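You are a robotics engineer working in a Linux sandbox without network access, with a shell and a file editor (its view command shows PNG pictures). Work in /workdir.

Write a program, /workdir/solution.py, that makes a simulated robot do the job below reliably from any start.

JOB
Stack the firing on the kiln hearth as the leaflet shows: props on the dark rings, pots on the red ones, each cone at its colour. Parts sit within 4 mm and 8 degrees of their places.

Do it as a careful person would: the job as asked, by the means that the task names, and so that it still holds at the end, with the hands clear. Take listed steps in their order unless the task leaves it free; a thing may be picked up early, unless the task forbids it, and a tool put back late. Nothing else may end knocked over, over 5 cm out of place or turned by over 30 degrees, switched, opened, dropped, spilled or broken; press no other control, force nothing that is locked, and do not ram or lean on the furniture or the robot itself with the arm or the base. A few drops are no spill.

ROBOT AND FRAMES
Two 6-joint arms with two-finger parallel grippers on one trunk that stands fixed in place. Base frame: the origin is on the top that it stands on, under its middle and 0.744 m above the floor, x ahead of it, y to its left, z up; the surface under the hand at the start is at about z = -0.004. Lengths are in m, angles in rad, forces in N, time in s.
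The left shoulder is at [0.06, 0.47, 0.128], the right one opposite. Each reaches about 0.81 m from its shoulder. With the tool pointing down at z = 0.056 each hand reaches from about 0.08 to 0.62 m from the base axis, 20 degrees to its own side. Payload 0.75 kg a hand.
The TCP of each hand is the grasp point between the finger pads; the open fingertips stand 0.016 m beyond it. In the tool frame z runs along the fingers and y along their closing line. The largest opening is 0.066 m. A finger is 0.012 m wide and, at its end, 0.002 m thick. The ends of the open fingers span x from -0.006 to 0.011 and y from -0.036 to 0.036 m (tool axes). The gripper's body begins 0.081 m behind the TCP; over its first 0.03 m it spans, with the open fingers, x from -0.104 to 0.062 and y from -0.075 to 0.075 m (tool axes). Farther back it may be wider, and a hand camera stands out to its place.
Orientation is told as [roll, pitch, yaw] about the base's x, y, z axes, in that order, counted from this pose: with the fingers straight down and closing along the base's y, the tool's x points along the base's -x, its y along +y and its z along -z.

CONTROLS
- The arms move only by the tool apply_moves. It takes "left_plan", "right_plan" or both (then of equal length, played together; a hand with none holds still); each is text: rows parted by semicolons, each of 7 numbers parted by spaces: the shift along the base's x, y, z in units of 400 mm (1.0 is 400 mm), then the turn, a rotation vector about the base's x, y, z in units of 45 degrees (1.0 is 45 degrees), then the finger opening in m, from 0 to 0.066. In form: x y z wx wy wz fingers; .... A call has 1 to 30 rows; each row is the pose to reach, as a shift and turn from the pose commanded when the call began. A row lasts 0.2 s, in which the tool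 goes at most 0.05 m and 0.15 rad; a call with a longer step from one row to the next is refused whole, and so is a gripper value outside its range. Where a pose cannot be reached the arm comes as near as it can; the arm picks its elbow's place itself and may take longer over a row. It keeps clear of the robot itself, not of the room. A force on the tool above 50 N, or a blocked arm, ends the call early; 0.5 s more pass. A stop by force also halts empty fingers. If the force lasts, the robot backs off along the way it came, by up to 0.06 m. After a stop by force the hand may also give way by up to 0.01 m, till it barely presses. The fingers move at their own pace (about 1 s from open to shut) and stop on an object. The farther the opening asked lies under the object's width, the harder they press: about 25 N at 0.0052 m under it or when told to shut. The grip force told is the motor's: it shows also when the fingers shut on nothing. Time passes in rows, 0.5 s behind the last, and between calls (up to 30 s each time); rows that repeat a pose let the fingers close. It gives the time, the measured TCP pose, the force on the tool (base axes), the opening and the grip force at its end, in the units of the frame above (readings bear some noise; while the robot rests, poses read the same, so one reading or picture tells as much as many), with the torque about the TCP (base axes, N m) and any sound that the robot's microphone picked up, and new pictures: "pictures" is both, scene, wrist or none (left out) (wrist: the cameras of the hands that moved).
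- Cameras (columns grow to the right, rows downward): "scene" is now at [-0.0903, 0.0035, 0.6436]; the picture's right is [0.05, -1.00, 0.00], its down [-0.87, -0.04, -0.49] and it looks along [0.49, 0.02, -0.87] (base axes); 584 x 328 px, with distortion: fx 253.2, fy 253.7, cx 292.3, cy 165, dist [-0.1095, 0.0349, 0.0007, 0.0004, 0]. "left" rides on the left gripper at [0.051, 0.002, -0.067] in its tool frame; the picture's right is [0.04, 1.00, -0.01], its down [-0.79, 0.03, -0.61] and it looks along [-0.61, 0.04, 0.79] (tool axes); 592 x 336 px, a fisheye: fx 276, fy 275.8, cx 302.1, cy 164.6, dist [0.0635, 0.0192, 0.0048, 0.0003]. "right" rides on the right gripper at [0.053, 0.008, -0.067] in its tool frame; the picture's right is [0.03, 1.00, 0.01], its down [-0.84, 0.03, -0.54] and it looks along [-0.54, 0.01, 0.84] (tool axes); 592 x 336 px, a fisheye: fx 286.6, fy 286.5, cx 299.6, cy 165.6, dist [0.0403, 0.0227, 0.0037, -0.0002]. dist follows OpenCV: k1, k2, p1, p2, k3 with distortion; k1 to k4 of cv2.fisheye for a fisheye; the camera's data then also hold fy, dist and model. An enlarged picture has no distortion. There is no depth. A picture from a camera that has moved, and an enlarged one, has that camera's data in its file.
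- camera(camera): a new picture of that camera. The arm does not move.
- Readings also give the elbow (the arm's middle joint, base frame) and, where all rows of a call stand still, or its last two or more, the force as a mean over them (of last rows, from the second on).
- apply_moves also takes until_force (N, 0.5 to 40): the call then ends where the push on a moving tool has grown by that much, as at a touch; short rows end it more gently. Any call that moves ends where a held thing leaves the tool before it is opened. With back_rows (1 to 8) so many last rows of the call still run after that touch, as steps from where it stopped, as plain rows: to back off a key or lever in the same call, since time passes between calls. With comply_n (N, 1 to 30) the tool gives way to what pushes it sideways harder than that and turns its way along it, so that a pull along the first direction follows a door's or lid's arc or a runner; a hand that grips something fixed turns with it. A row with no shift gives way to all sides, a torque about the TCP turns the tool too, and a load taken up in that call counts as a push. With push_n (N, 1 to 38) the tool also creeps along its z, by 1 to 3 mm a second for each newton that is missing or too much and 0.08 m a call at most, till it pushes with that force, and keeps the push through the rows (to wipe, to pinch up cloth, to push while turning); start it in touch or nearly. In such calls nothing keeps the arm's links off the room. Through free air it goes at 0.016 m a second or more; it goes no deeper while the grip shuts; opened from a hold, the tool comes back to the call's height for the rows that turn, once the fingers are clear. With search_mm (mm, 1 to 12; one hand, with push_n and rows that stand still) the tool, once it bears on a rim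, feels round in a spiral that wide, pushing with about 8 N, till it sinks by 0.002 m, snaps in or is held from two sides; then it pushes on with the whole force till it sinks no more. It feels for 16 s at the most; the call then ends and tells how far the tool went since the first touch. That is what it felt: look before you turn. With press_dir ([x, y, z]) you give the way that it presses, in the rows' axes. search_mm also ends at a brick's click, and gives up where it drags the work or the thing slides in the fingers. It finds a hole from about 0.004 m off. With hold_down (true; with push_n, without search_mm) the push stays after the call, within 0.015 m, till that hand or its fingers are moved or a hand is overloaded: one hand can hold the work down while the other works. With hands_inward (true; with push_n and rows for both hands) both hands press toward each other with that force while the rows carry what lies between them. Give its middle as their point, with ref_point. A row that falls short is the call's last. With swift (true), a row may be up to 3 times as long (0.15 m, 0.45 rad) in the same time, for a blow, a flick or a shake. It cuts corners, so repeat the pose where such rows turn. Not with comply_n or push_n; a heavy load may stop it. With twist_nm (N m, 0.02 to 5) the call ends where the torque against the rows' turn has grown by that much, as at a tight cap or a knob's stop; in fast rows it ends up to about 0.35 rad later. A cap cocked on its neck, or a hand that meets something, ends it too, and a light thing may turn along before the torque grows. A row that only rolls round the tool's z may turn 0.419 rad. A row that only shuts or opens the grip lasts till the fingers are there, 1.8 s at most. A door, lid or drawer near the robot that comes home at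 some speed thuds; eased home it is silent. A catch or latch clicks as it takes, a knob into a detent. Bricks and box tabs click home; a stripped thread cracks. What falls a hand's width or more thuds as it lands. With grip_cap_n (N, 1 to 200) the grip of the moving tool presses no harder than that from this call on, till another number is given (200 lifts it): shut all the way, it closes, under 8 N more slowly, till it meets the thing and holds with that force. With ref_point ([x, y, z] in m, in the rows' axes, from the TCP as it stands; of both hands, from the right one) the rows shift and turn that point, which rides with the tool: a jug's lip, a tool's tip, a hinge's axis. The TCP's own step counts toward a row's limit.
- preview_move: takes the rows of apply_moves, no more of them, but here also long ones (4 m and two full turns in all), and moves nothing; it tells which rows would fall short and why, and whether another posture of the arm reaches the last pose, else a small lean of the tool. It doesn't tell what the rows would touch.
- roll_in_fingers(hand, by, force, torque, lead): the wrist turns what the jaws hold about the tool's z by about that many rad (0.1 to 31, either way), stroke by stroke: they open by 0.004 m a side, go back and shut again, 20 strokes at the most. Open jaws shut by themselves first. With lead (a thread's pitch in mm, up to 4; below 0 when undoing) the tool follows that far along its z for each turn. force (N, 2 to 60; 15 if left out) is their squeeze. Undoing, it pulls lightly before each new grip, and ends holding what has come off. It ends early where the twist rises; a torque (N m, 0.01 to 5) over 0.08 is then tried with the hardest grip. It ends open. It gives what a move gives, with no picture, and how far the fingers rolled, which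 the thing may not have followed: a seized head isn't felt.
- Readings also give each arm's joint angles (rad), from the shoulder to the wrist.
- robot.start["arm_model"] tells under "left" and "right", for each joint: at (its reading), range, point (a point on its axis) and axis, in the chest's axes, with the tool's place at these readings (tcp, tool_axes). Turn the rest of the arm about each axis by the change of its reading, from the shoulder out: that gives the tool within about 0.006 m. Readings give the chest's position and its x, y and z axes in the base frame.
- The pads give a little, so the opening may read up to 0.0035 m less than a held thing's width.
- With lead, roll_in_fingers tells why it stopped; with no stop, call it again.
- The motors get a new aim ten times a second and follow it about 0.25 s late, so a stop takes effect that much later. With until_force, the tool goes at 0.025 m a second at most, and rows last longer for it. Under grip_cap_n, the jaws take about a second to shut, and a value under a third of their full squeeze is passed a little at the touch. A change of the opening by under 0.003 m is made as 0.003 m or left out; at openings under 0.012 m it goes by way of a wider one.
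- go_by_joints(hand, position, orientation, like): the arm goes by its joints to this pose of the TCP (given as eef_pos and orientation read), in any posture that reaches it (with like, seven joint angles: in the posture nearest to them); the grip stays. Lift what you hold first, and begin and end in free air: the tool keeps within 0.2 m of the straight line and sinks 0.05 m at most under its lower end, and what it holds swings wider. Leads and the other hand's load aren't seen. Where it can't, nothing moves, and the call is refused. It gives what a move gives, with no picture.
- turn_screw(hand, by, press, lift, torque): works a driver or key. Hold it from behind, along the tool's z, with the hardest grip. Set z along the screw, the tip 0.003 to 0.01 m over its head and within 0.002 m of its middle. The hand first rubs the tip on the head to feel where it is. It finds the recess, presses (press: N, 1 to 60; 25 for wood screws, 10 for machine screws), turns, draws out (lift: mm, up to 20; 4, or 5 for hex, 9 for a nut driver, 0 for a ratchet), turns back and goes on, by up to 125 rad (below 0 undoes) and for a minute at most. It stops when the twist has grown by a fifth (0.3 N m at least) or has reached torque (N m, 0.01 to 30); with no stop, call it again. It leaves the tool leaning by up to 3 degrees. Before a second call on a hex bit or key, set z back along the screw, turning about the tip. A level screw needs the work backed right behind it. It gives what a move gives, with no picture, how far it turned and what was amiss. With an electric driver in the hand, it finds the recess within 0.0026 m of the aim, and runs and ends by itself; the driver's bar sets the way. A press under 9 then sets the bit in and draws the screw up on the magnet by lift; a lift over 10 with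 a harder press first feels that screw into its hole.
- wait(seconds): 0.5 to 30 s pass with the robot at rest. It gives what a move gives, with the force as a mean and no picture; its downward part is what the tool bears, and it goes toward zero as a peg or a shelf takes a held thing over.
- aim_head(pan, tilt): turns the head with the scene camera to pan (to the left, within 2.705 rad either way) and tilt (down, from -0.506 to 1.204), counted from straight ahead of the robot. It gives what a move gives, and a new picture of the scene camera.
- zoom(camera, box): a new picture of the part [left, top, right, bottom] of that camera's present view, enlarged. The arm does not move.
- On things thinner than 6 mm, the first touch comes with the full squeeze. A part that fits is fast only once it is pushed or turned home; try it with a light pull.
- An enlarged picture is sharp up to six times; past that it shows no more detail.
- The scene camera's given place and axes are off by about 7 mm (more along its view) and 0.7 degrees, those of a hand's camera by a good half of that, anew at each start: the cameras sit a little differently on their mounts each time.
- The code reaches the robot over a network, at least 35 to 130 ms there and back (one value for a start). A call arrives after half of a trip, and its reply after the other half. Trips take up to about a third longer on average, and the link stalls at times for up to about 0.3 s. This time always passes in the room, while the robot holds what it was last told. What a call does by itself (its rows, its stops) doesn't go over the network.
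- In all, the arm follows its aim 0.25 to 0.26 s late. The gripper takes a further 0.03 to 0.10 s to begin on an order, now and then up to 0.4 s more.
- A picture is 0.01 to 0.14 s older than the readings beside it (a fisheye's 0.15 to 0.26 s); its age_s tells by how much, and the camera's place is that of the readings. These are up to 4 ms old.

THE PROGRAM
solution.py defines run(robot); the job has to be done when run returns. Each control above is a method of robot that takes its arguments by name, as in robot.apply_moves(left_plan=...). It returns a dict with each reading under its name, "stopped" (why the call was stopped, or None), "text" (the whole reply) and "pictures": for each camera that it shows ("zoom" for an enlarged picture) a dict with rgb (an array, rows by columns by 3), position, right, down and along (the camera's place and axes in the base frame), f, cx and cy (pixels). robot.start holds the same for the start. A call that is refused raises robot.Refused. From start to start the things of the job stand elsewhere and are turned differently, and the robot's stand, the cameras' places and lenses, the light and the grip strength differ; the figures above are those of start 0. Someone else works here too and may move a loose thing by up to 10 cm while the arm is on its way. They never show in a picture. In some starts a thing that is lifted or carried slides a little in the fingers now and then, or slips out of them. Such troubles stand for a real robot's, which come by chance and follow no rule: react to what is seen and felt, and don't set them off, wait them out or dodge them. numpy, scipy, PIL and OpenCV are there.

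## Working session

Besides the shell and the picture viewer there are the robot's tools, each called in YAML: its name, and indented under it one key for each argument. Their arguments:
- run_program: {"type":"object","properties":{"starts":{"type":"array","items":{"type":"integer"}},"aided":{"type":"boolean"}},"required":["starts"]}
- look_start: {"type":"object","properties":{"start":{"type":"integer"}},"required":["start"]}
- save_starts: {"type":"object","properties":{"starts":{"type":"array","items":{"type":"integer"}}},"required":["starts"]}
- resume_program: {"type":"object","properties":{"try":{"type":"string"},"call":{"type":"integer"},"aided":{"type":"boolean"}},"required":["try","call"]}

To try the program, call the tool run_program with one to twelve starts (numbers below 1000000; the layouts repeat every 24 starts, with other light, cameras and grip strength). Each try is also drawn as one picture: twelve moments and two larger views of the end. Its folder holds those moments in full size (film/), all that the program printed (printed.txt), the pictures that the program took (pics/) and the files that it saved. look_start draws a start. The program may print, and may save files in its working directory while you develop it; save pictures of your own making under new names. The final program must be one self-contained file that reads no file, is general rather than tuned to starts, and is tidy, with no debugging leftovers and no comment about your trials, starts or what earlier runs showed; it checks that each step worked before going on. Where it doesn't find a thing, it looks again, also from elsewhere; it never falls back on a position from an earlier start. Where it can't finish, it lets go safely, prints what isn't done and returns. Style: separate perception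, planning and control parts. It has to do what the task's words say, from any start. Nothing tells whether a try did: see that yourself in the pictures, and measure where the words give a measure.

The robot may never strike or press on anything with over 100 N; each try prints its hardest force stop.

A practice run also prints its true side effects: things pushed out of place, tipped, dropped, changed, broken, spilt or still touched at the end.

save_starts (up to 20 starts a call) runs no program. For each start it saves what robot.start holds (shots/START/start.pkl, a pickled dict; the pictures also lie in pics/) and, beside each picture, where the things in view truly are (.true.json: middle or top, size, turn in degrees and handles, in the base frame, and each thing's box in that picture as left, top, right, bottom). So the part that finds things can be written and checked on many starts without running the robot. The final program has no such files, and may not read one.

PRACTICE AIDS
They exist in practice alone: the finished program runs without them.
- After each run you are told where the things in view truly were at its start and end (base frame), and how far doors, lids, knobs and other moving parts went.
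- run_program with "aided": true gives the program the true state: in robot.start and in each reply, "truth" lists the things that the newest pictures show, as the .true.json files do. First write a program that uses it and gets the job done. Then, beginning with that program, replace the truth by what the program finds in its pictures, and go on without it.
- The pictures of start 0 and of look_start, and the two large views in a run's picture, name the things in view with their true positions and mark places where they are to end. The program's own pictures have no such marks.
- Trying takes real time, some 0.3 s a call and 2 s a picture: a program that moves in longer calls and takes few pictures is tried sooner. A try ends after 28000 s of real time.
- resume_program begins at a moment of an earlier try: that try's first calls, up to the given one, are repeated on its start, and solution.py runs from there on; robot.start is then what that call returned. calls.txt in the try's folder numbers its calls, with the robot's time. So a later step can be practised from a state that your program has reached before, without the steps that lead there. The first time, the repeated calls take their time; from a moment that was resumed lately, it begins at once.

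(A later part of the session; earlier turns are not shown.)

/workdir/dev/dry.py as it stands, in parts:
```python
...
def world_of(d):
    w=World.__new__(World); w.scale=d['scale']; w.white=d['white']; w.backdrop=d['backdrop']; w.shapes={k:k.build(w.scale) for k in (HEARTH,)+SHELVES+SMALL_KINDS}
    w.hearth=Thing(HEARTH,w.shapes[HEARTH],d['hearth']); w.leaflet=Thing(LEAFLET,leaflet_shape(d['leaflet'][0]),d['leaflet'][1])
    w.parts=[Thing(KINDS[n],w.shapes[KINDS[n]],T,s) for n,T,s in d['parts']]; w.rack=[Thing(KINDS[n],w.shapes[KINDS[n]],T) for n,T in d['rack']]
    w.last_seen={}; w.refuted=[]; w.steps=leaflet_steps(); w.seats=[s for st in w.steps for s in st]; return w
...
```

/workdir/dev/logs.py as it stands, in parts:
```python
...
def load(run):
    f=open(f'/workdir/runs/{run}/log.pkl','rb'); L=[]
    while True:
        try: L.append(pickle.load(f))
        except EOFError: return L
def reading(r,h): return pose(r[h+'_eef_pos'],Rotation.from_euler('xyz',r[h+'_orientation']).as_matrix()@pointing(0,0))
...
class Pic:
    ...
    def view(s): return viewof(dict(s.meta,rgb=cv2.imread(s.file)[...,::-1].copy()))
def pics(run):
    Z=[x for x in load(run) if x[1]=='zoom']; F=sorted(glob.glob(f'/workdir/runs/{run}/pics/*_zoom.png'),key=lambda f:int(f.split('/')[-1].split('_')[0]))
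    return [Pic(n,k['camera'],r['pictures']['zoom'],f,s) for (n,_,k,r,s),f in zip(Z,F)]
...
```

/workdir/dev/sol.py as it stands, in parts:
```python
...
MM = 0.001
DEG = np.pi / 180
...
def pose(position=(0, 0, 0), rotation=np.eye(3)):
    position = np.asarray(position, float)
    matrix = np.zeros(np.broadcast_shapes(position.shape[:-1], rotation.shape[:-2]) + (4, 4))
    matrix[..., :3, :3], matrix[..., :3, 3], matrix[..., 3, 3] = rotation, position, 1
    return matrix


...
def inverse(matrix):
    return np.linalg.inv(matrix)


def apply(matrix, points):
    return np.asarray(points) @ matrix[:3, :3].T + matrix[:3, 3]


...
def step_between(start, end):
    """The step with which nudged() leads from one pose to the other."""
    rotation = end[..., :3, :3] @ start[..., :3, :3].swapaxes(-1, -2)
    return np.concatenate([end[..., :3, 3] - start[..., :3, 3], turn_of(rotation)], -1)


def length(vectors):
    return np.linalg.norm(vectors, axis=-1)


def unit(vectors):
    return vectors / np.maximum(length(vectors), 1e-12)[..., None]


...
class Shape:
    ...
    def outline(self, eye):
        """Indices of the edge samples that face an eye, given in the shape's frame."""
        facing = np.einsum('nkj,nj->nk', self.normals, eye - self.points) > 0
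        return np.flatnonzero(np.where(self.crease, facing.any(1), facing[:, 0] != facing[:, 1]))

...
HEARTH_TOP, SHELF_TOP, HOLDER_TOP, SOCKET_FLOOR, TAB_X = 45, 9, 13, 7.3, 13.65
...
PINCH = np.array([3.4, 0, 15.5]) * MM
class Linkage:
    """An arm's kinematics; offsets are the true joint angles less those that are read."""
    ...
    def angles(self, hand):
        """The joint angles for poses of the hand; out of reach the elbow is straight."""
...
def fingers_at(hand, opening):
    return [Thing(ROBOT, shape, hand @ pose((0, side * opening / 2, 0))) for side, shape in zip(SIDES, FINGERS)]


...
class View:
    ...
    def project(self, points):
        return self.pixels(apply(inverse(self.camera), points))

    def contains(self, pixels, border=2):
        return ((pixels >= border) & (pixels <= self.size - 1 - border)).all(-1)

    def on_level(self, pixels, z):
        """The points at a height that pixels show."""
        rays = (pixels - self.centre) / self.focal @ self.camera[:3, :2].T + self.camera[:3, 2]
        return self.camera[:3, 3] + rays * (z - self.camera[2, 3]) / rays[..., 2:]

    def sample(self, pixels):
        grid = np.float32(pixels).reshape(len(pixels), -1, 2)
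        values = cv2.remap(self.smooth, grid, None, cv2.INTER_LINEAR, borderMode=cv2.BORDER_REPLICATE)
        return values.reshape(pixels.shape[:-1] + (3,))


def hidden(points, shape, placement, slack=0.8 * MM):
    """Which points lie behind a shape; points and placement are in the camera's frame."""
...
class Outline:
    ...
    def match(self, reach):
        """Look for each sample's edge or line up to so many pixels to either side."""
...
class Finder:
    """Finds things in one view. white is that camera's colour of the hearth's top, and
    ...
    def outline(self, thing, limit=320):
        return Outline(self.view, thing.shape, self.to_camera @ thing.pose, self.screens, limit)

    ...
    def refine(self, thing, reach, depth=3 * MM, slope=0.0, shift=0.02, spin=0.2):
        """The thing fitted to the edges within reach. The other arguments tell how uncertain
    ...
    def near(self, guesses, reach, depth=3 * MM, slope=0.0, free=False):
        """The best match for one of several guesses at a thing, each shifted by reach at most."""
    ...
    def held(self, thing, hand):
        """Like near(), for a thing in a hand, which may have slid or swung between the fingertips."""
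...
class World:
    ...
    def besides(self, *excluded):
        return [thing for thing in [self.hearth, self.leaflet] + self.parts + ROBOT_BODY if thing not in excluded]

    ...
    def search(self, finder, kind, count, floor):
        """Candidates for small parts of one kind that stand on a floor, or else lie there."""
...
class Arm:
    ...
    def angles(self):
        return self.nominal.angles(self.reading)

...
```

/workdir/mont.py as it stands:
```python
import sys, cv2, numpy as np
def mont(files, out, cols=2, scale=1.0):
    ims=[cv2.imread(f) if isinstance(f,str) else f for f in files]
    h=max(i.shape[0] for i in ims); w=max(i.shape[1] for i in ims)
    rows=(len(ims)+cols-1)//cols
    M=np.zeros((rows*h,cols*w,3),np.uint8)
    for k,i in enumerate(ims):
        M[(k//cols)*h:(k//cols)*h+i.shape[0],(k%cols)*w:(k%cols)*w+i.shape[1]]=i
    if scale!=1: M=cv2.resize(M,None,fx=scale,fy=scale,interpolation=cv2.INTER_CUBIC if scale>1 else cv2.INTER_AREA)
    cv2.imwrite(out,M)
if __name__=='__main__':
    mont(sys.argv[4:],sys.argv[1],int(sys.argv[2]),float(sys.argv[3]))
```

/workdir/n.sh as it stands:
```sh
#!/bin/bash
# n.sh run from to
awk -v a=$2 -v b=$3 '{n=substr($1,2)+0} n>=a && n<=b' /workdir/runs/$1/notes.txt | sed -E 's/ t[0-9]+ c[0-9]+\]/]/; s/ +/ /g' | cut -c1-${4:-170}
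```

View /tmp/s.png

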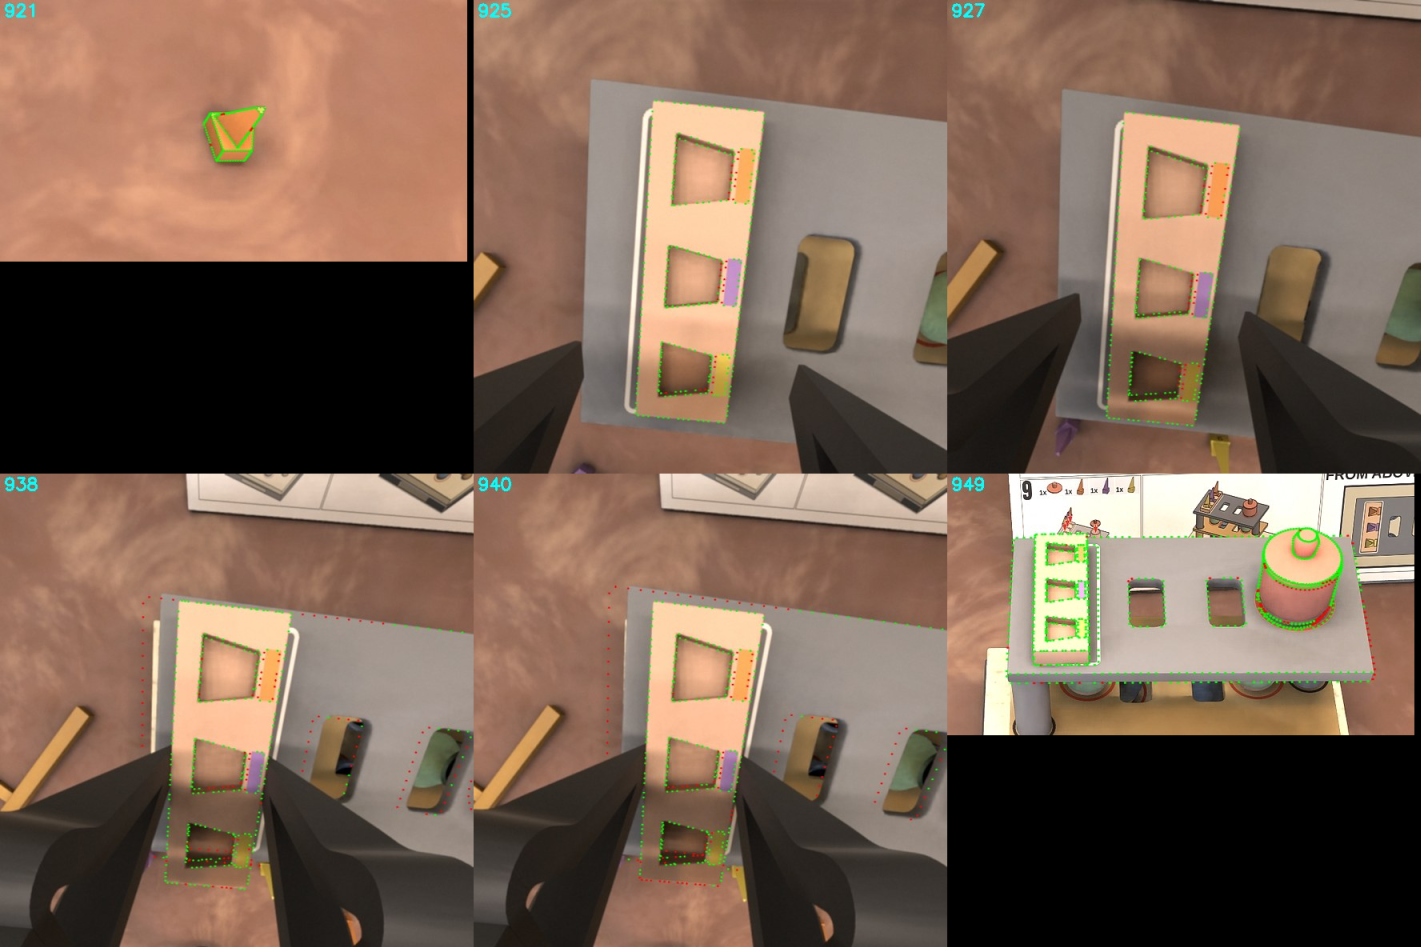

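```bash
cd /workdir && for r in "726 792" "974 1030" "1570 1620"; do ./n.sh 033_start152 $r 260 | grep -vE 'near|glide ...mm|glide 4.mm|REVIEW'; echo; done
```

```text
[726] PUT cone 1 1.18 0.26 1.34 0.56 0.41 -0.29 0.39 -0.27 -0.00
[726] MOVE purple cone left seat cost 6.6 lean -20 from [149.8 59.6 -5.6] yaw 120 tilt 0 to [380.5 20. 174.5] yaw -89 tilt 0
[736] steer 19.0/0.3 10.8/0.3 5.3/0.8 3.0/0.2 1.3/0.3 0.2/0.7
[737] spread 0.0 -> 16.2 force 33 [ 0. 0.3 -0.7] [0.2 0. 0. ]
[738] glide 20mm [-0.3 -0.1 -0.3] at [157. 63. 39.] gap 16.2
[742] held purple cone 0.72 [-0.1 -1.5 4.2] [ 1.1 0.5 -0.2]
[742] base cone holder 0.91 [ 0.4 0. -0.3] [-0. -0. -0.2]
[743] glide 16mm [-0.3 -0.3 0.9] at [373. 21. 210.] gap 16.2
[744] held purple cone 0.71 [-0.2 1.2 0.1] [-0.2 0.7 -5.6]
[744] base cone holder 0.90 [ 0.4 0.1 -0.4] [ 0. 0. -0.1]
[762] steer 15.0/0.9 10.1/0.6 7.5/0.4 6.9/0.5 5.0/0.7 4.5/0.4 4.1/0.5 4.1/0.4 4.1/0.4 4.1/0.4 4.2/0.3 4.3/0.3 4.2/0.4 4.2/0.5 4.3/0.4 4.3/0.3 4.3/0.2 4.3/0.2 4.3/0.3
[763] glide 10mm [ 0.6 0.8 -2.1] at [374. 21. 207.] gap 16.2
[764] held purple cone 0.71 [-2.1 -2.6 3.5] [-11.9 8.4 -1.6]
[764] base cone holder 0.87 [ 1.1 -0.1 -0.3] [0. 0. 0.1]
[777] steer 15.3/2.7 12.9/3.1 7.5/2.0 7.6/0.9 7.6/0.6 7.6/0.6 7.7/0.9 7.7/0.9 7.7/1.0 7.7/1.0 7.7/0.8 7.8/0.7 7.8/0.6 7.8/0.3
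[778] glide 7mm [-0.6 -0.4 -0.8] at [373. 18. 204.] gap 16.2
[779] held purple cone 0.95 [ 3.2 4.3 -5.9] [ 10.9 -10.2 7.4]
[779] base cone holder 0.27 [ 0.2 -0.1 0. ] [ 0. 0. -0.2]
[786] steer 7.0/5.2 7.4/1.1 7.5/0.1 4.5/0.3 2.1/0.3 2.4/1.0 2.3/1.0 2.3/0.9
[787] spread 34.4 -> 34.0 force 0 [ 0. 0.3 -2.3] [-0.2 -0. 0.4]
[788] glide 20mm [-0.6 -1. -0.7] at [360. 9. 212.] gap 34.2

[974] PUT cone 1 0.18 -0.10 -0.31 0.46 -0.13 0.01 -0.36 -0.35 0.00
[974] MOVE yellow cone right seat cost 7.3 lean -30 from [ 502.7 -330.6 -5.6] yaw 14 tilt 0 to [345.6 21.6 174.5] yaw -89 tilt 0
[983] steer 20.0/1.4 11.0/0.1 6.6/0.2 3.8/0.9 1.5/0.9 -1.1/0.4
[984] spread 0.0 -> 16.2 force 33 [-0.3 0.4 -0.4] [-0.1 0.2 -0. ]
[985] glide 20mm [ 0.3 0.2 -0.4] at [ 505. -339. 37.] gap 16.2
[990] glide 68mm [-0.3 -0.3 -0.1] at [336. 21. 223.] gap 16.2
[991] held yellow cone 0.82 [-0.7 -3.1 7.5] [-7.1 -1.9 -0.9]
[991] base cone holder 0.99 [-0.5 0. -0.2] [-0. 0. -0.1]
[992] glide 19mm [-0.3 -0.5 -0.4] at [337. 22. 204.] gap 16.2
[993] held yellow cone 0.85 [0.3 1.1 2.6] [ 2. 0.1 -0.6]
[993] base cone holder 0.92 [-0.2 0. -0.3] [ 0. 0. -0.1]
[999] steer 16.3/0.7 14.6/0.7 14.5/0.4 14.5/0.4 14.4/0.7 14.3/1.2 14.2/1.6
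[1000] glide 2mm [-0.7 0.2 1.1] at [337. 22. 203.] gap 16.2
[1001] held yellow cone 0.85 [-0. -0.1 0.3] [-0. 0.1 0.1]
[1001] base cone holder 0.91 [-0.4 -1.3 -0.1] [ 0. 0. -0.]
[1004] steer 15.1/1.5 14.8/3.5 14.7/1.2 14.5/0.6
[1005] glide 1mm [ 0.4 -0.5 1. ] at [337. 20. 203.] gap 16.2
[1006] held yellow cone 0.79 [-0.6 1.7 -3.8] [0.6 4.7 5.2]
[1006] base cone holder 0.25 [ 0.6 -0.9 0.1] [ 0. -0. -0.3]
[1012] steer 11.1/1.4 11.2/0.7 11.1/1.8 10.7/2.7 10.9/1.1 10.9/1.1 10.9/1.5
[1013] glide 4mm [ 0.1 -0.2 -1.6] at [337. 20. 203.] gap 16.2
[1014] held yellow cone 0.84 [-1.6 -1.6 3.1] [-0.8 -2.7 -6. ]
[1014] base cone holder 0.39 [ 0.7 0.7 -0. ] [ 0. 0. -0.1]
[1017] steer 15.5/3.7 14.6/2.2 14.4/1.1 14.4/3.7
[1018] glide 4mm [0.1 0.1 0.1] at [339. 23. 202.] gap 16.2
[1019] held yellow cone 0.75 [-2.3 0.2 0.5] [0.3 6.3 3. ]
[1019] base cone holder 0.64 [ 1.4 -1.4 -0.2] [-0. 0. -0.2]
[1025] steer 14.8/3.8 14.9/0.4 14.8/0.6 14.7/0.6 14.6/0.8 14.4/0.8 14.4/1.0
[1026] glide 3mm [-0. -0.2 1.2] at [341. 20. 202.] gap 16.2
[1027] held yellow cone 0.70 [2.2 0.1 1.5] [ 0.4 -1.5 3.4]
[1027] base cone holder 0.35 [ 0.1 -1.9 0. ] [ 0. -0. -0.4]
[1030] steer 16.5/3.6 16.1/4.4 16.0/1.7 16.0/0.9

[1570] PUT cone 1 0.16 0.44 -0.45 0.60 -0.07 -0.29 -0.83 0.49 0.00
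[1570] MOVE purple cone left seat cost 6.1 lean -20 from [104.5 105.2 -5.6] yaw 90 tilt 0 to [378.6 20.9 174.5] yaw -89 tilt 0
[1572] glide 29mm [ 1. -0.6 0.3] at [135. 105. 81.] gap 34.2
[1580] steer 20.6/0.8 11.2/1.6 5.8/0.7 3.1/0.2 1.6/1.3 0.2/0.8
[1581] spread 0.0 -> 16.2 force 32 [-0.5 0.4 -0.9] [ 0. 0.2 -0. ]
[1582] glide 20mm [ 0.7 0.3 -0.7] at [113. 105. 38.] gap 16.2
[1583] glide 30mm [ 0.7 0.8 -0.7] at [113. 106. 68.] gap 16.2
[1587] held purple cone 0.76 [-1.9 -1. 0.4] [ 0.4 1.6 -6.2]
[1587] base cone holder 0.92 [ 0.3 -0.6 -0.1] [ 0. -0. 0.1]
[1588] glide 12mm [-0.7 0. -3.2] at [372. 21. 210.] gap 16.2
[1589] held purple cone 0.72 [1.9 1.1 6.7] [-1.3 -0.2 -0.1]
[1589] base cone holder 0.85 [ 0.5 -0.2 -0. ] [ 0. -0. 0.]
[1600] steer 17.5/1.2 10.8/0.7 6.8/0.6 6.6/0.4 6.7/0.7 6.3/1.5 6.4/0.5 6.6/0.4 6.4/0.7 6.4/0.7 6.4/0.6 6.5/0.3
[1601] glide 8mm [-2.1 -0.5 0.1] at [369. 19. 207.] gap 16.2
[1602] held purple cone 0.81 [-0.6 -0.6 -0. ] [-0.6 0.8 -0.6]
[1602] base cone holder 0.43 [-0.9 0.8 0.1] [-0. -0. -0.2]
[1616] steer 13.9/2.7 10.7/3.5 6.3/2.2 6.1/0.7 6.1/0.7 6.0/1.1 6.0/1.1 6.0/1.1 6.1/1.2 6.0/1.1 6.0/0.9 6.0/0.8 6.1/0.2 6.2/0.4 6.2/0.5
[1617] glide 8mm [ 1. -0.5 -0.8] at [371. 20. 206.] gap 16.2
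[1618] held purple cone 0.84 [-0.1 2.3 -4.9] [ 7.9 -2.1 3.3]
[1618] base cone holder 0.57 [-0.5 -1. -0. ] [0. 0. 0.1]
```

```bash
cd /workdir && d=runs/033_start152; python3 mont.py /tmp/s.png 3 1.0 $d/o0742.jpg $d/o0744.jpg $d/o0779.jpg $d/o0991.jpg $d/o0993.jpg $d/o1589.jpg
```

```text
(no output)
```

View /tmp/s.png

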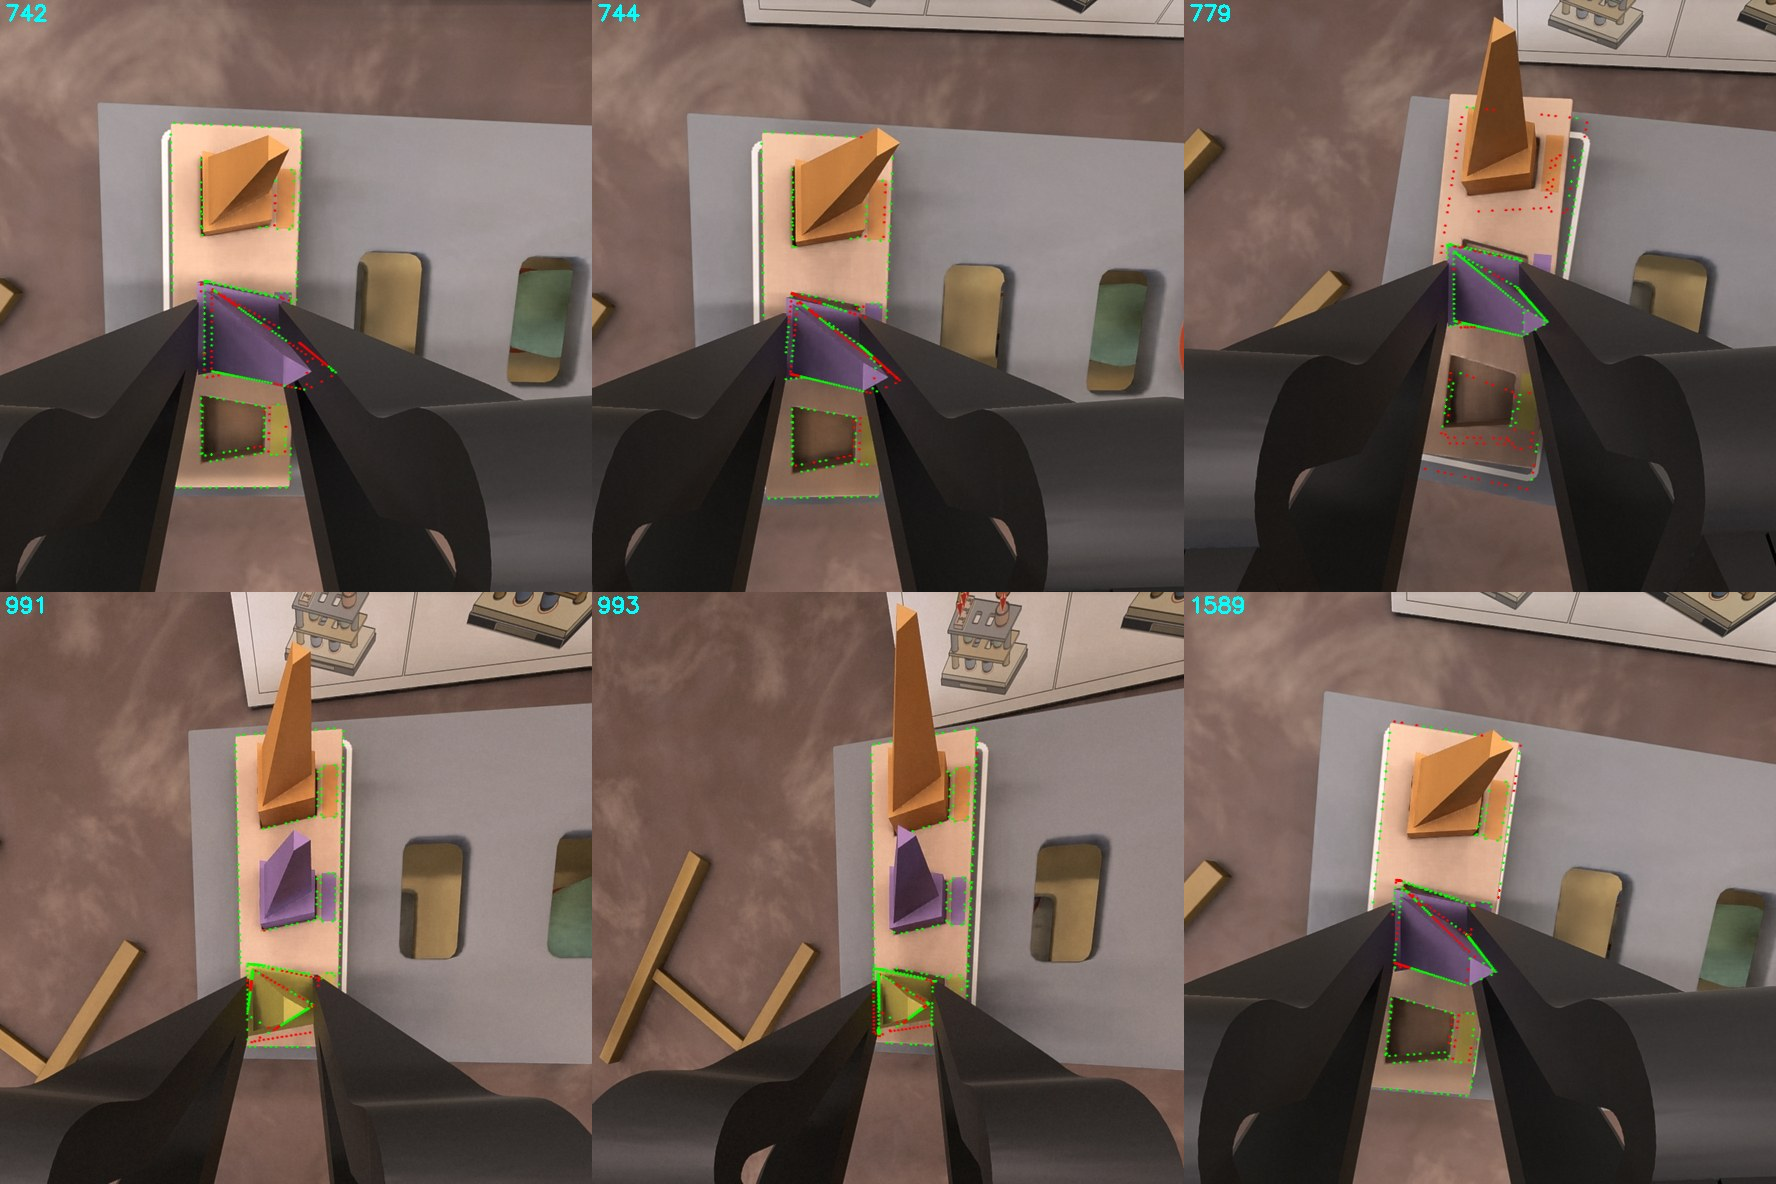

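```bash
cd /workdir/dev && cat t22.py; cat > t36.py <<'E'
"""cache all held views"""
from logs import *
import re
out=[]
for r in sorted(glob.glob('/workdir/runs/0*_start*')):
    run=os.path.basename(r)
    if int(run[:3]) not in (21,23,25,32,33): continue
    P={p.n:p for p in pics(run)}; first=False
    for l in open(r+'/notes.txt'):
        m=re.search(r'MOVE (.*?) (left|right) (\w+)',l)
        if m: side=m.group(2); first=True; seat=m.group(3)=='seat'
        m=re.search(r'\[(\d+) .* held (.*?) (\d\.\d\d) \[(.*?)\] \[(.*?)\]',l)
        if m and int(m.group(1)) in P:
            p=P[int(m.group(1))]; out.append(dict(run=run,n=p.n,kind=m.group(2),score=float(m.group(3)),step=np.array((m.group(4)+' '+m.group(5)).split(),float),first=first,seat=seat,side=side,meta=p.meta,file=p.file,snap=p.snap)); first=False
pickle.dump(out,open('/tmp/held.pkl','wb'))
import collections
K=collections.defaultdict(list)
for h in out:
    if h['first']: K[h['kind'].split()[-1]].append(h)
for k,L in K.items():
    S=np.array([h['score'] for h in L]); D=np.array([h['step'] for h in L]); print(k,len(L),'score',np.percentile(S,[2,10,50]),'med',np.median(D,0),'p90',np.percentile(np.abs(D),90,0))
    for h in L:
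        if length(h['step'][:3])>3.5 or length(h['step'][3:])>5: print('    ',h['run'],h['n'],h['score'],h['step'])
E
python3 t36.py
```

```text
"""held() on recorded pictures: run pic..."""
from logs import *
run=sys.argv[1]
for p in pics(run):
    if p.n in map(int,sys.argv[2:]):
        w=world_of(p.snap); A=p.snap['arms'][p.cam=='right']; side=1 if p.cam=='left' else -1
        K=Linkage(pose((0.06,side*0.47,0.128))); hand=Linkage(A['shoulder'],A['offsets']).hand(K.angles(reading(A['state'],p.cam)))
        v=p.view(); v.camera=hand@A['mount']; part=min(w.parts,key=lambda t:length(t.middle-apply(hand,PINCH)))
        f=Finder(v,None,w.besides(part)+fingers_at(hand,A['state'][p.cam+'_opening'])); r=f.held(part,hand)
        print(p.n,part.kind.name,'%.2f'%r.score,len(f.outline(part).points),len(f.outline(r).points),step_between(part.pose,r.pose)*([1000]*3+[1/DEG]*3))
prop 189 score [0.86  0.918 0.96 ] med [0.1 0.  0.4 0.  0.  0. ] p90 [0.72 0.8  1.5  0.5  0.5  0.  ]
     021_start34 278 1.0 [ 2.3 -3.3  1.9 -2.2 -2.2 -2.4]
     025_start77 116 0.64 [ -1.2   2.2  -6.8  -4.  -11.2   0.9]
cup 119 score [0.89 0.92 0.96] med [-0.1  0.   0.4  0.   0.   0. ] p90 [0.6  0.62 1.5  0.4  0.5  0.  ]
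     025_start72 178 0.94 [-1.1  0.1  5.7  0.2 -1.1  0. ]
shelf 68 score [0.74 0.79 0.83] med [-0.1 -0.1  0.4  0.   0.3  0. ] p90 [0.83 0.2  1.49 0.4  0.7  0.4 ]
     023_start51 547 1.0 [ -4.   24.5 -17.    5.   25.6   8.5]
     033_start122 287 0.86 [-0.1 -0.1 -4.8  0.4  0.7 -0.2]
     033_start171 865 0.86 [ -1.7  -0.9  -3.3 -13.2   1.8  -0.6]
vase 67 score [0.86  0.876 0.93 ] med [-0.1 -0.1  0.   0.   0.   0. ] p90 [0.3  1.   0.74 1.   0.4  0.  ]
     023_start51 726 0.93 [ 0.   0.1  0.6  1.4 -0.  -6.6]
     023_start51 892 0.88 [-0.4  0.   2.3  6.8  6.4  0.6]
jar 37 score [0.864 0.922 0.98 ] med [-0.1 -0.1  0.1  0.   0.1  0. ] p90 [0.8  0.64 0.9  0.3  0.3  0.  ]
     033_start152 1244 0.97 [ 3.3  1.1  0.4  2.  -6.6 -2.4]
holder 70 score [0.8   0.838 0.88 ] med [-0.2   0.    0.4  -0.25  0.    0.  ] p90 [0.71 0.5  1.6  0.9  0.7  0.3 ]
lid 33 score [0.883 0.902 0.94 ] med [0.  0.  0.1 0.1 0.  0. ] p90 [0.58 0.56 0.8  0.28 0.28 0.  ]
cone 151 score [0.83 0.9  0.98] med [0.  0.  0.  0.  0.2 0. ] p90 [0.8 0.6 1.2 0.7 1.4 1. ]
     023_start48 775 0.83 [ -4.4   1.5 -13.8   7.7  10.4  -3.2]
     023_start57 677 0.91 [ -1.1   6.8 -13.2  14.8   2.4   0.5]
     025_start72 622 0.96 [-6.1 -0.8 -1.  -0.8  2.2 -6.7]
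     033_start152 742 0.72 [-0.1 -1.5  4.2  1.1  0.5 -0.2]
     033_start152 991 0.82 [-0.7 -3.1  7.5 -7.1 -1.9 -0.9]
     033_start152 1587 0.76 [-1.9 -1.   0.4  0.4  1.6 -6.2]
```

```bash
cd /workdir/dev && cat > t37.py <<'E'
from logs import *
H=pickle.load(open('/tmp/held.pkl','rb'))
def setup(h):
    sn=h['snap']; w=world_of(sn); cam=h['side']; A=sn['arms'][cam=='right']; side=1 if cam=='left' else -1
    K=Linkage(pose((0.06,side*0.47,0.128))); hand=Linkage(A['shoulder'],A['offsets']).hand(K.angles(reading(A['state'],cam)))
    v=Pic(h['n'],cam,h['meta'],h['file'],sn).view(); v.camera=hand@A['mount']; part=min([t for t in w.parts if t.kind.name==h['kind']],key=lambda t:length(t.middle-apply(hand,PINCH)))
    return w,hand,part,Finder(v,None,w.besides(part)+fingers_at(hand,A['state'][cam+'_opening']))
def st(hand,a,b):
    P=hand@pose(PINCH); M=inverse(P)@b.pose@inverse(a.pose)@P; return np.round(step_between(pose(),M)*([1000]*3+[1/DEG]*3),1)
if __name__=='__main__':
  for h in H:
    if h['first'] and (length(h['step'][:3])>2.5 or length(h['step'][3:])>4 or (h['score']<0.86 and 'cone' in h['kind'].split()[-1])):
        w,hand,part,f=setup(h); a=f.refine(part,1.5*MM,MM,0.03,2*MM,0.03); b=f.near([part],8*MM,MM,0.05,free=True); c=f.held(part,hand)
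        print(h['run'][:3],h['run'][9:],h['n'],h['kind'],'%.2f'%a.score,st(hand,part,a),'%.2f'%b.score,'|','%.2f'%c.score,st(hand,part,c))
E
python3 t37.py
```

```text
021 31 147 cup 0.37 [-0.4 -0.1  0.2 -0.   0.2 -0. ] 0.97 | 0.97 [-0.8 -0.1 -2.7  0.3  0.6  0.1]
021 32 729 yellow cone 0.86 [-0.7 -0.   0.1  0.1 -0.2  0.2] 0.83 | 0.83 [-0.7 -0.2  0.1  2.4 -1.3  1.3]
021 34 278 tall prop 0.78 [-0.2 -0.2 -0.5 -0.2  0.3 -0.1] 0.78 | 1.00 [-0.8  0.5 -2.1 -2.7 -2.4  1.6]
023 48 775 orange cone 0.28 [-0.2 -0.4  0.2 -0.1  0.2 -0.1] 0.18 | 0.79 [10.4  1.9  7.6 -1.  -2.7  5.6]
023 51 547 grey shelf 0.66 [-0.2  0.2 -0.1  0.2 -0.2  0. ] 0.43 | 0.83 [-0.2 -0.1 -0.4  0.2 -0.3  0.1]
023 51 595 jar 0.58 [-0.2  0.   0.8  0.  -0.9 -0. ] 0.98 | 0.98 [-0.2  0.1 -3.1  0.1  0.   0. ]
023 51 651 purple cone 0.93 [-0.5  0.4  0.6  0.1 -1.4 -0.2] 0.98 | 0.98 [ 0.4  1.1 -0.4 -4.   0.1 -2. ]
023 51 726 vase 0.81 [-0.3 -0.1  0.   0.1  0.3 -0.1] 0.79 | 0.93 [-0.3 -0.3 -0.6  5.4 -0.5  4. ]
023 51 892 vase 0.79 [ 0.5  0.2 -1.4 -0.1 -0.6 -0.1] 0.76 | 0.88 [ 0.9  0.5 -2.3 -8.9 -0.2 -2.9]
023 57 587 cone holder 0.58 [ 0.2  0.6 -0.2  0.3  0.6 -0.2] 0.87 | 0.87 [-0.2 -0.1 -2.8  0.2 -0.2 -0.1]
023 57 677 orange cone 0.33 [-0.3  0.1  0.4 -1.3 -0.3  0.8] 0.51 | 0.91 [  6.8   0.7  10.2  -2.2 -14.7   1.7]
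025 72 178 cup 0.51 [-1.1 -0.2  0.2 -0.3  0.   0.1] 0.57 | 0.94 [ 0.6  0.  -5.9 -0.2 -1.1  0. ]
025 72 622 orange cone 0.99 [-0.2  0.   0.3  0.7 -0.3  0.2] 0.96 | 0.96 [ 3.8 -0.1 -4.6  6.1  2.3  2.9]
025 75 95 short prop 0.45 [-0.3  0.1  0.4  0.  -0.6 -0. ] 0.98 | 0.98 [-1.2  0.  -2.3 -0.  -0.4  0. ]
025 77 116 short prop 0.37 [-0.4 -0.  -0.3  0.1  0.5  0. ] 0.44 | 0.64 [ 7.3 -2.9  7.4 -6.7 -9.9 -0.9]
032 107 147 cup 0.65 [-1.3 -0.   0.5 -0.5 -0.2  0.1] 0.96 | 0.96 [-0.6  0.  -2.9 -0.1 -0.9  0. ]
032 107 222 cup 0.30 [ 0.1  0.  -0.1  0.7 -0.  -0.4] 0.84 | 0.84 [-2.   0.3 -1.4 -0.6  0.6  0.3]
032 107 257 cup 0.48 [-1.  -0.1  0.1 -0.4 -0.8  0.1] 0.96 | 0.96 [-1.9  0.3 -1.6 -1.5  0.5  0.5]
032 107 332 tall prop 0.55 [-1.1  0.   0.5  0.4 -0.6  0. ] 0.93 | 0.93 [-1.4 -0.  -2.4  0.3 -0.4  0. ]
033 122 287 beige shelf 0.41 [0.9 0.6 0.4 0.4 0.1 0.2] 0.50 | 0.86 [-0.9  0.1  4.7  0.4 -0.7  0.3]
033 152 514 grey shelf 0.37 [-0.2 -0.3 -0.   0.2 -0.6  0.5] 0.65 | 0.83 [-2.5  0.3  2.  -0.4 -0.4 -0.4]
033 152 742 purple cone 0.95 [ 0.1  0.  -0.5  0.4  0.2 -0.3] 0.71 | 0.72 [ 1.5  1.7 -4.   1.  -0.5  0.5]
033 152 991 yellow cone 0.97 [-0.3  0.  -0.3 -0.1  0.1  0.2] 0.66 | 0.82 [ 2.8  1.7 -7.  -6.7  1.8 -2.8]
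033 152 1185 cone holder 0.60 [-0.7  0.4 -1.  -0.2  1.1 -0.5] 0.90 | 0.90 [-1.2  0.  -2.5  0.3 -0.3 -0.1]
033 152 1244 jar 0.51 [-0.1  0.3 -0.2 -0.5 -0.1  0.1] 0.77 | 0.97 [-1.2 -0.3 -0.1  2.8 -6.4  2. ]
033 152 1587 purple cone 0.92 [-0.5  0.  -0.6  0.3 -0.1 -0.2] 0.76 | 0.76 [-1.4  1.2 -0.9 -1.7 -1.6  6. ]
033 152 2332 purple cone 0.89 [ 0.4 -0.  -0.1 -0.1  0.9 -0.2] 0.85 | 0.85 [ 0.3  0.1  0.5 -0.4  1.8 -0.5]
033 171 865 beige shelf 0.16 [ 0.1 -0.8  0.  -0.6  0.2  0. ] 0.44 | 0.86 [ 2.1 -0.8  3.  13.3  0.3 -1.6]
033 80 316 tall prop 0.88 [ 0.8  0.1 -0.3 -0.2  0.6 -0.1] 0.83 | 0.83 [ 1.4 -0.1  0.2  0.2  2.8  0.1]
033 96 521 cone holder 0.62 [ 0.  -0.3  1.5  0.7 -1.   0.3] 0.85 | 0.85 [ 0.6 -0.3  2.4  1.4  0.5  0.2]
```

```bash
cd /workdir && grep -h 'PUT holder 1' runs/03[23]*/notes.txt runs/021*/notes.txt | cut -d' ' -f7- | paste - - ; d=runs/033_start152; ./n.sh 033_start152 1322 1338 | grep -E 'held|base|PUT|near'; python3 mont.py /tmp/s.png 3 1.0 $(ls $d/o13[23]*.jpg | head -3 | tail -2) $(ls $d/o20[012]*.jpg | tail -2 | head -1)
```

```text
-0.78 -0.13 0.24 -0.53 -0.40 -0.03 -1.84 -0.25 -0.00	-0.41 -0.46 0.07 0.17 -0.38 0.03 -1.41 -0.79 -0.00
0.01 -0.98 0.28 -0.18 -0.51 0.04 -0.77 -1.42 -0.00	-0.26 0.30 0.20 0.10 -0.28 -0.03 -0.92 -0.31 0.00
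-0.95 -0.69 0.67 0.01 -0.22 -0.01 -1.64 -1.13 -0.00	-0.30 -1.33 0.38 -0.40 -0.50 0.07 0.00 0.00 0.00
0.43 0.08 0.51 -0.26 -0.10 0.00 -0.27 -0.82 -0.00	0.80 1.16 1.42 0.45 0.93 -0.22 0.91 0.49 -0.00
0.19 -1.20 -0.07 0.78 -0.18 -0.04 -0.63 -1.64 -0.00	1.36 -0.81 -0.15 -0.01 -0.76 -0.10 0.64 -1.58 -0.00
-0.49 0.58 2.07 0.88 0.43 -0.07 -1.02 0.78 -0.00	0.74 0.51 0.68 0.60 0.42 -0.05 0.13 7.23 -0.00
1.40 -1.27 0.00 0.05 -0.72 -0.11 1.88 -3.02 -0.00	0.05 -0.17 0.14 0.71 -0.16 -0.11 -0.53 -0.18 -0.00
0.45 -1.91 -0.07 -0.07 -0.65 -0.09 0.74 -3.31 -0.00	0.45 -1.25 0.57 -0.29 -0.93 -0.15 0.70 -5.45 -0.00
1.82 -0.61 -0.28 0.44 -0.55 -0.11 1.62 -2.23 -0.00	-0.01 -2.44 0.15 -0.06 -0.76 -0.06 -0.40 -2.75 -0.00
0.74 -0.03 0.12 0.65 -0.55 -0.09 -0.15 -0.18 -0.00	1.77 -1.02 0.54 0.91 -0.84 -0.00 1.52 -2.18 -0.00
0.12 -1.45 1.21 1.10 -0.32 0.10 -0.02 -0.88 -0.00	1.31 1.06 -0.45 0.79 0.83 -0.01 0.86 0.88 -0.00
0.01 -0.41 0.44 0.07 -0.28 0.04 -0.98 -0.80 -0.00	0.93 0.71 0.19 0.87 0.16 -0.41 1.28 0.25 -0.00
-0.29 0.40 0.57 0.10 0.54 -0.07 -1.05 0.54 -0.00	0.96 -0.61 0.10 1.46 -0.14 -0.06 0.26 -1.06 -0.00
0.14 -0.60 0.14 0.42 -0.45 0.02 -0.40 -1.08 0.00	0.93 -0.32 0.47 0.79 0.00 -0.06 0.58 -0.45 -0.00
0.80 0.13 1.28 0.15 -0.22 -0.03 0.46 -0.18 -0.00	-0.30 0.03 0.36 -0.23 -0.14 0.03 -1.52 -0.77 -0.00
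[1327] held cone holder 0.92 [-0.3 -0.1 1.3] [-0.8 0. 0.1]
[1327] base grey shelf 0.52 [ 0.1 -0.5 -0.1] [-0. 0. -0.1]
[1329] held cone holder 0.91 [-0.1 -0. 0.1] [ 0.1 0. -0. ]
[1329] base grey shelf 0.49 [ 0. -0.7 -0.1] [-0. 0. -0.1]
[1337] near cone holder 0.98 [ 1.9 -3. -0. ] [-0. 0. 0.1]
[1337] near jar 0.97 [ 0. -0. -0.] [0. 0. 0.]
[1337] near grey shelf 0.72 [ 0.1 0.1 -0. ] [ 0. 0. -0.]
[1338] PUT holder 1 1.40 -1.27 0.00 0.05 -0.72 -0.11 1.88 -3.02 -0.00
```

View /tmp/s.png

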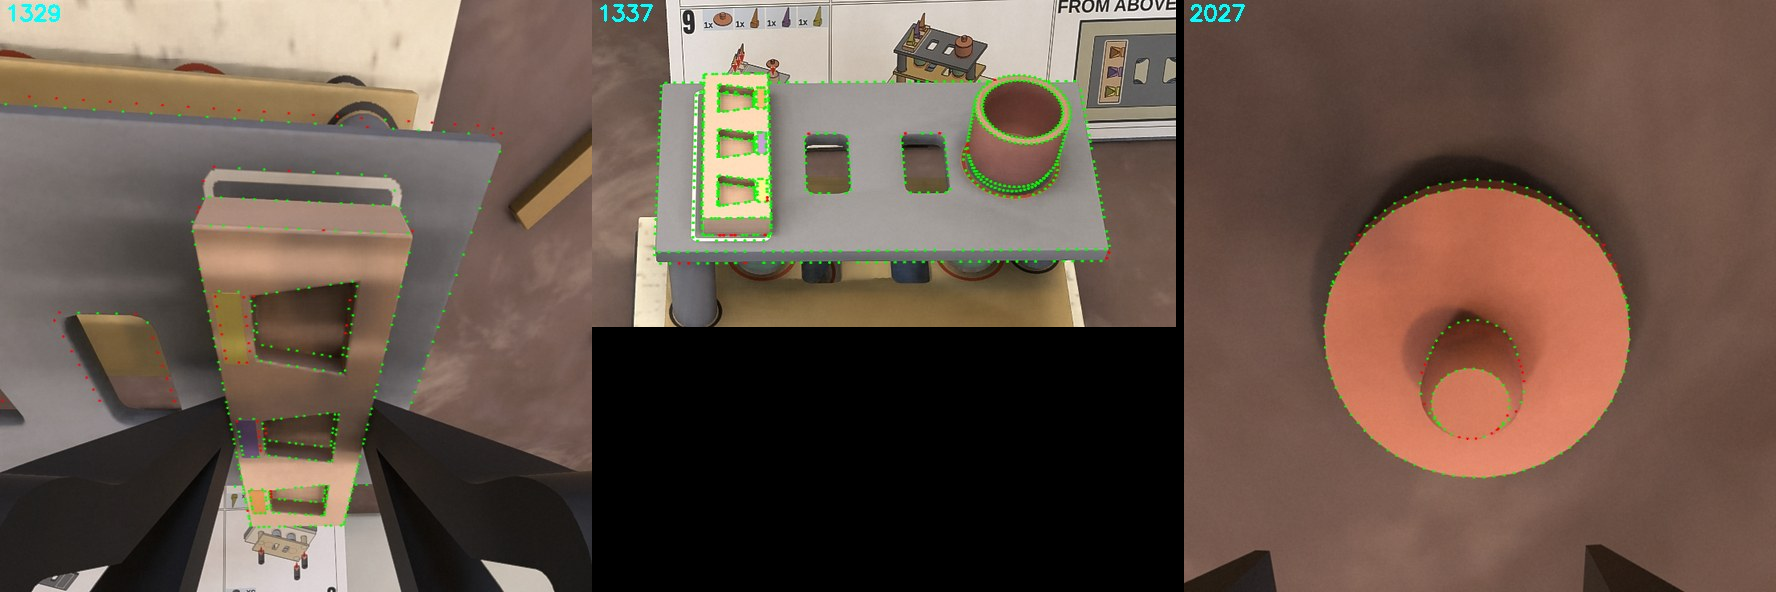

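```bash
cd /workdir/dev && cat > t38.py <<'E'
from t37 import *
from scipy.signal import find_peaks
for kind in ('grey shelf','beige shelf'):
  print(kind); R=[]
  for h in H:
    if h['kind']==kind and h['first'] and h['score']>0.78:
        w,hand,part,f=setup(h)
        if hand[2,0]<-0.2: continue
        p=f.held(part,hand); v=f.view
        def prof(x0,x1,ys,swap=False):
            xs=np.arange(x0,x1,0.1); P=np.array([[(y,x,SHELF_TOP) if swap else (x,y,SHELF_TOP) for x in xs] for y in ys])*MM*w.scale; Q=apply(p.pose,P)
            px=v.project(Q); ok=v.contains(px).all(1)
            for s in f.screens: ok&=~hidden(apply(f.to_camera,Q[:,len(xs)//2]),*s)
            return xs,(v.sample(px)[ok].mean(0) if ok.any() else None)
        def edge(x,ys,swap=False):
            xs,q=prof(x-2.5,x+2.5,ys,swap)
            if q is None: return np.nan
            g=length(np.gradient(q,axis=0))**4; return (g*xs).sum()/g.sum()
        def line(x,ys,swap=False):
            xs,q=prof(x-3.5,x+3.5,ys,swap)
            if q is None: return np.nan
            g=length(q-(q[0]+q[-1])/2)**2; return (g*xs).sum()/g.sum()
        Y=np.arange(-45,46,3.); y=np.arange(-14,15,2.); c=np.arange(-1,1.1,0.5)
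        R.append([w.scale,edge(-120,Y),edge(120,Y),edge(-39,y),edge(39,y)]+([line(-100,Y),line(-60,Y),line(48,c),line(100,c)] if kind[0]=='g' else [line(-83,c),line(-43,c),line(43,c),line(116.6,c)]))
  R=np.array(R); print(len(R)); print(np.nanmedian(R,0)); print(np.nanstd(R,0)); print(R[np.argsort(R[:,0])][::3].round(2))
E
python3 t38.py 2>&1 | grep -v Warn
```

```text
grey shelf
28
[   0.967 -119.299  119.959  -39.127   39.098 -100.35   -60.074   48.206  100.744]
[0.04  0.509 0.398 0.335 0.147 0.362 0.11  0.179 0.276]
[[   0.93 -119.93  119.97  -39.14   39.19 -100.92  -60.3    48.43  100.79]
 [   0.93 -119.96  119.99  -39.13   39.26 -100.97  -60.3    48.48  100.81]
 [   0.93 -118.87  120.04  -39.32   38.94 -100.12  -60.08     nan     nan]
 [   0.96 -119.06  120.06  -39.08   39.13 -100.25  -60.       nan     nan]
 [   0.97 -119.3   119.07  -39.13   39.03 -100.51  -60.08   48.14  100.25]
 [   0.97 -118.87  120.05  -39.18   38.97 -100.17  -60.03   48.26  100.92]
 [   0.98 -119.5   118.84  -39.07   39.14 -100.68  -60.07   48.17  100.09]
 [   1.03 -118.69  119.89  -39.24   39.09 -100.15  -60.05   48.2   100.79]
 [   1.03 -119.78  119.44  -39.13   39.3  -100.86  -60.16   48.38  100.49]
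 [   1.06 -119.31  119.98  -39.3    39.04 -100.61  -60.23   48.13  100.52]]
beige shelf
24
[   0.976 -119.345  119.103  -39.072   38.917  -83.377  -43.271   43.17   116.141]
[0.042 0.653 0.249 0.106 0.177 0.338 0.18  0.127 0.178]
[[   0.93 -118.87  119.32  -38.85   38.44  -83.26  -43.07     nan     nan]
 [   0.95 -119.53  119.6   -39.08   39.17  -83.48  -43.62   43.48  116.66]
 [   0.97 -118.6   119.44  -38.97   38.65  -82.92  -43.06   43.12  116.22]
 [   0.97 -119.35  119.04  -39.23   38.98  -83.66  -43.62   43.17  116.26]
 [   0.98 -120.01  119.1   -39.16   38.86  -83.65  -43.5    43.18  115.71]
 [   1.03 -119.34  118.89  -39.14   39.01  -83.63  -43.34   43.18  116.21]
 [   1.04 -118.7   118.72  -38.93   38.96  -83.12     nan     nan     nan]
 [   1.06 -119.46  119.15  -39.18   38.92  -83.64  -43.39   43.18  116.17]]
```

```bash
cd /workdir/dev && cat > t39.py <<'E'
from t37 import *
import collections
def element(kind,p):
    x,y,z=p
    if abs(x)>117.5: return 'end%+d z%d'%(np.sign(x),z)
    if abs(y)>60: return 'side%+d z%d'%(np.sign(y),z)
    if abs(x)<40.5 and abs(y)<23: return 'slot '+('y%+d'%np.sign(y) if abs(y)>21.5 else 'x%+d'%round(x))
    if kind[0]=='g': return 'ring' if x>0 else 'frame '+('y%+d'%np.sign(y) if abs(y)>54.5 else 'x%+d'%round(x))
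    return 'vase%+d'%np.sign(x) if abs(x)<85 else 'prop%+d'%round(y/44)
for kind in ('grey shelf','beige shelf'):
  print(kind); R=collections.defaultdict(list); S=[]
  for h in H:
    if h['kind']==kind and h['first'] and h['score']>0.7:
        w,hand,part,f=setup(h); p=f.held(part,hand); v=f.view; S.append(p.score)
        o=f.outline(p).match(5); loc=o.points/MM/w.scale
        Q=np.array([apply(inverse(p.pose),v.on_level(s,apply(p.pose,q)[2])) for s,q in zip(o.seen,o.points)])/MM/w.scale
        T=np.array([apply(inverse(p.pose),v.on_level(s,apply(p.pose,q)[2])) for s,q in zip(o.expected+o.along,o.points)])/MM/w.scale-loc; N=unit(T[:,1::-1]*[1,-1])
        for l,q,n,wt in zip(loc,Q,N,o.weights):
            if wt>0.5: R[element(kind,l)].append((*n,(q-l)[:2]@n,*l[:2]))
  print('score',np.mean(S))
  for k in sorted(R):
    A=np.array(R[k])
    if k[:4] in('ring','vase','prop'):
        c=(A[:,3:].max(0)+A[:,3:].min(0))/2; M=np.c_[A[:,:2],np.sign(((A[:,3:]-c)*A[:,:2]).sum(1))]; print('  ',k,len(A),np.linalg.lstsq(M,A[:,2],rcond=None)[0].round(2),end=';')
    else: ax=np.abs(A[:,:2]).mean(0).argmax(); print('  ',k,len(A),'%.2f'%np.median(A[:,2]*np.sign(A[:,ax])),end=';')
  print()
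E
python3 t39.py
```

```text
grey shelf
score 0.8249450142566974
   end+1 z8 79 -0.09;   end+1 z9 283 -0.07;   end-1 z8 81 0.10;   end-1 z9 284 0.96;   frame x-100 425 -0.46;   frame x-60 456 -0.06;   frame y+1 73 0.12;   frame y-1 140 -0.02;   ring 881 [0.48 0.21 0.13];   side+1 z8 128 -0.06;   side+1 z9 643 -0.03;   side-1 z0 456 0.04;   side-1 z8 228 -0.01;   side-1 z9 782 -0.00;   slot x+15 311 -0.23;   slot x+39 169 -0.01;   slot x-15 311 0.20;   slot x-39 168 -0.07;   slot y+1 136 -0.26;   slot y-1 312 -0.42;
beige shelf
score 0.8252216988596422
   end+1 z8 56 -0.93;   end+1 z9 187 -0.64;   end-1 z8 51 0.70;   end-1 z9 190 0.82;   prop+0 702 [ 0.08 -0.05 -0.02];   prop+1 268 [-0.11  0.23 -0.06];   prop-1 384 [-0.18 -0.24 -0.02];   side+1 z8 87 -0.14;   side+1 z9 484 -0.03;   side-1 z0 121 0.05;   side-1 z8 165 0.02;   side-1 z9 491 0.03;   slot x+15 203 -0.28;   slot x+39 114 -0.16;   slot x-15 204 0.14;   slot x-39 119 -0.02;   slot y+1 112 -0.45;   slot y-1 175 -0.48;   vase+1 543 [ 0.14 -0.03  0.07];   vase-1 558 [-0.13  0.04  0.12];
```

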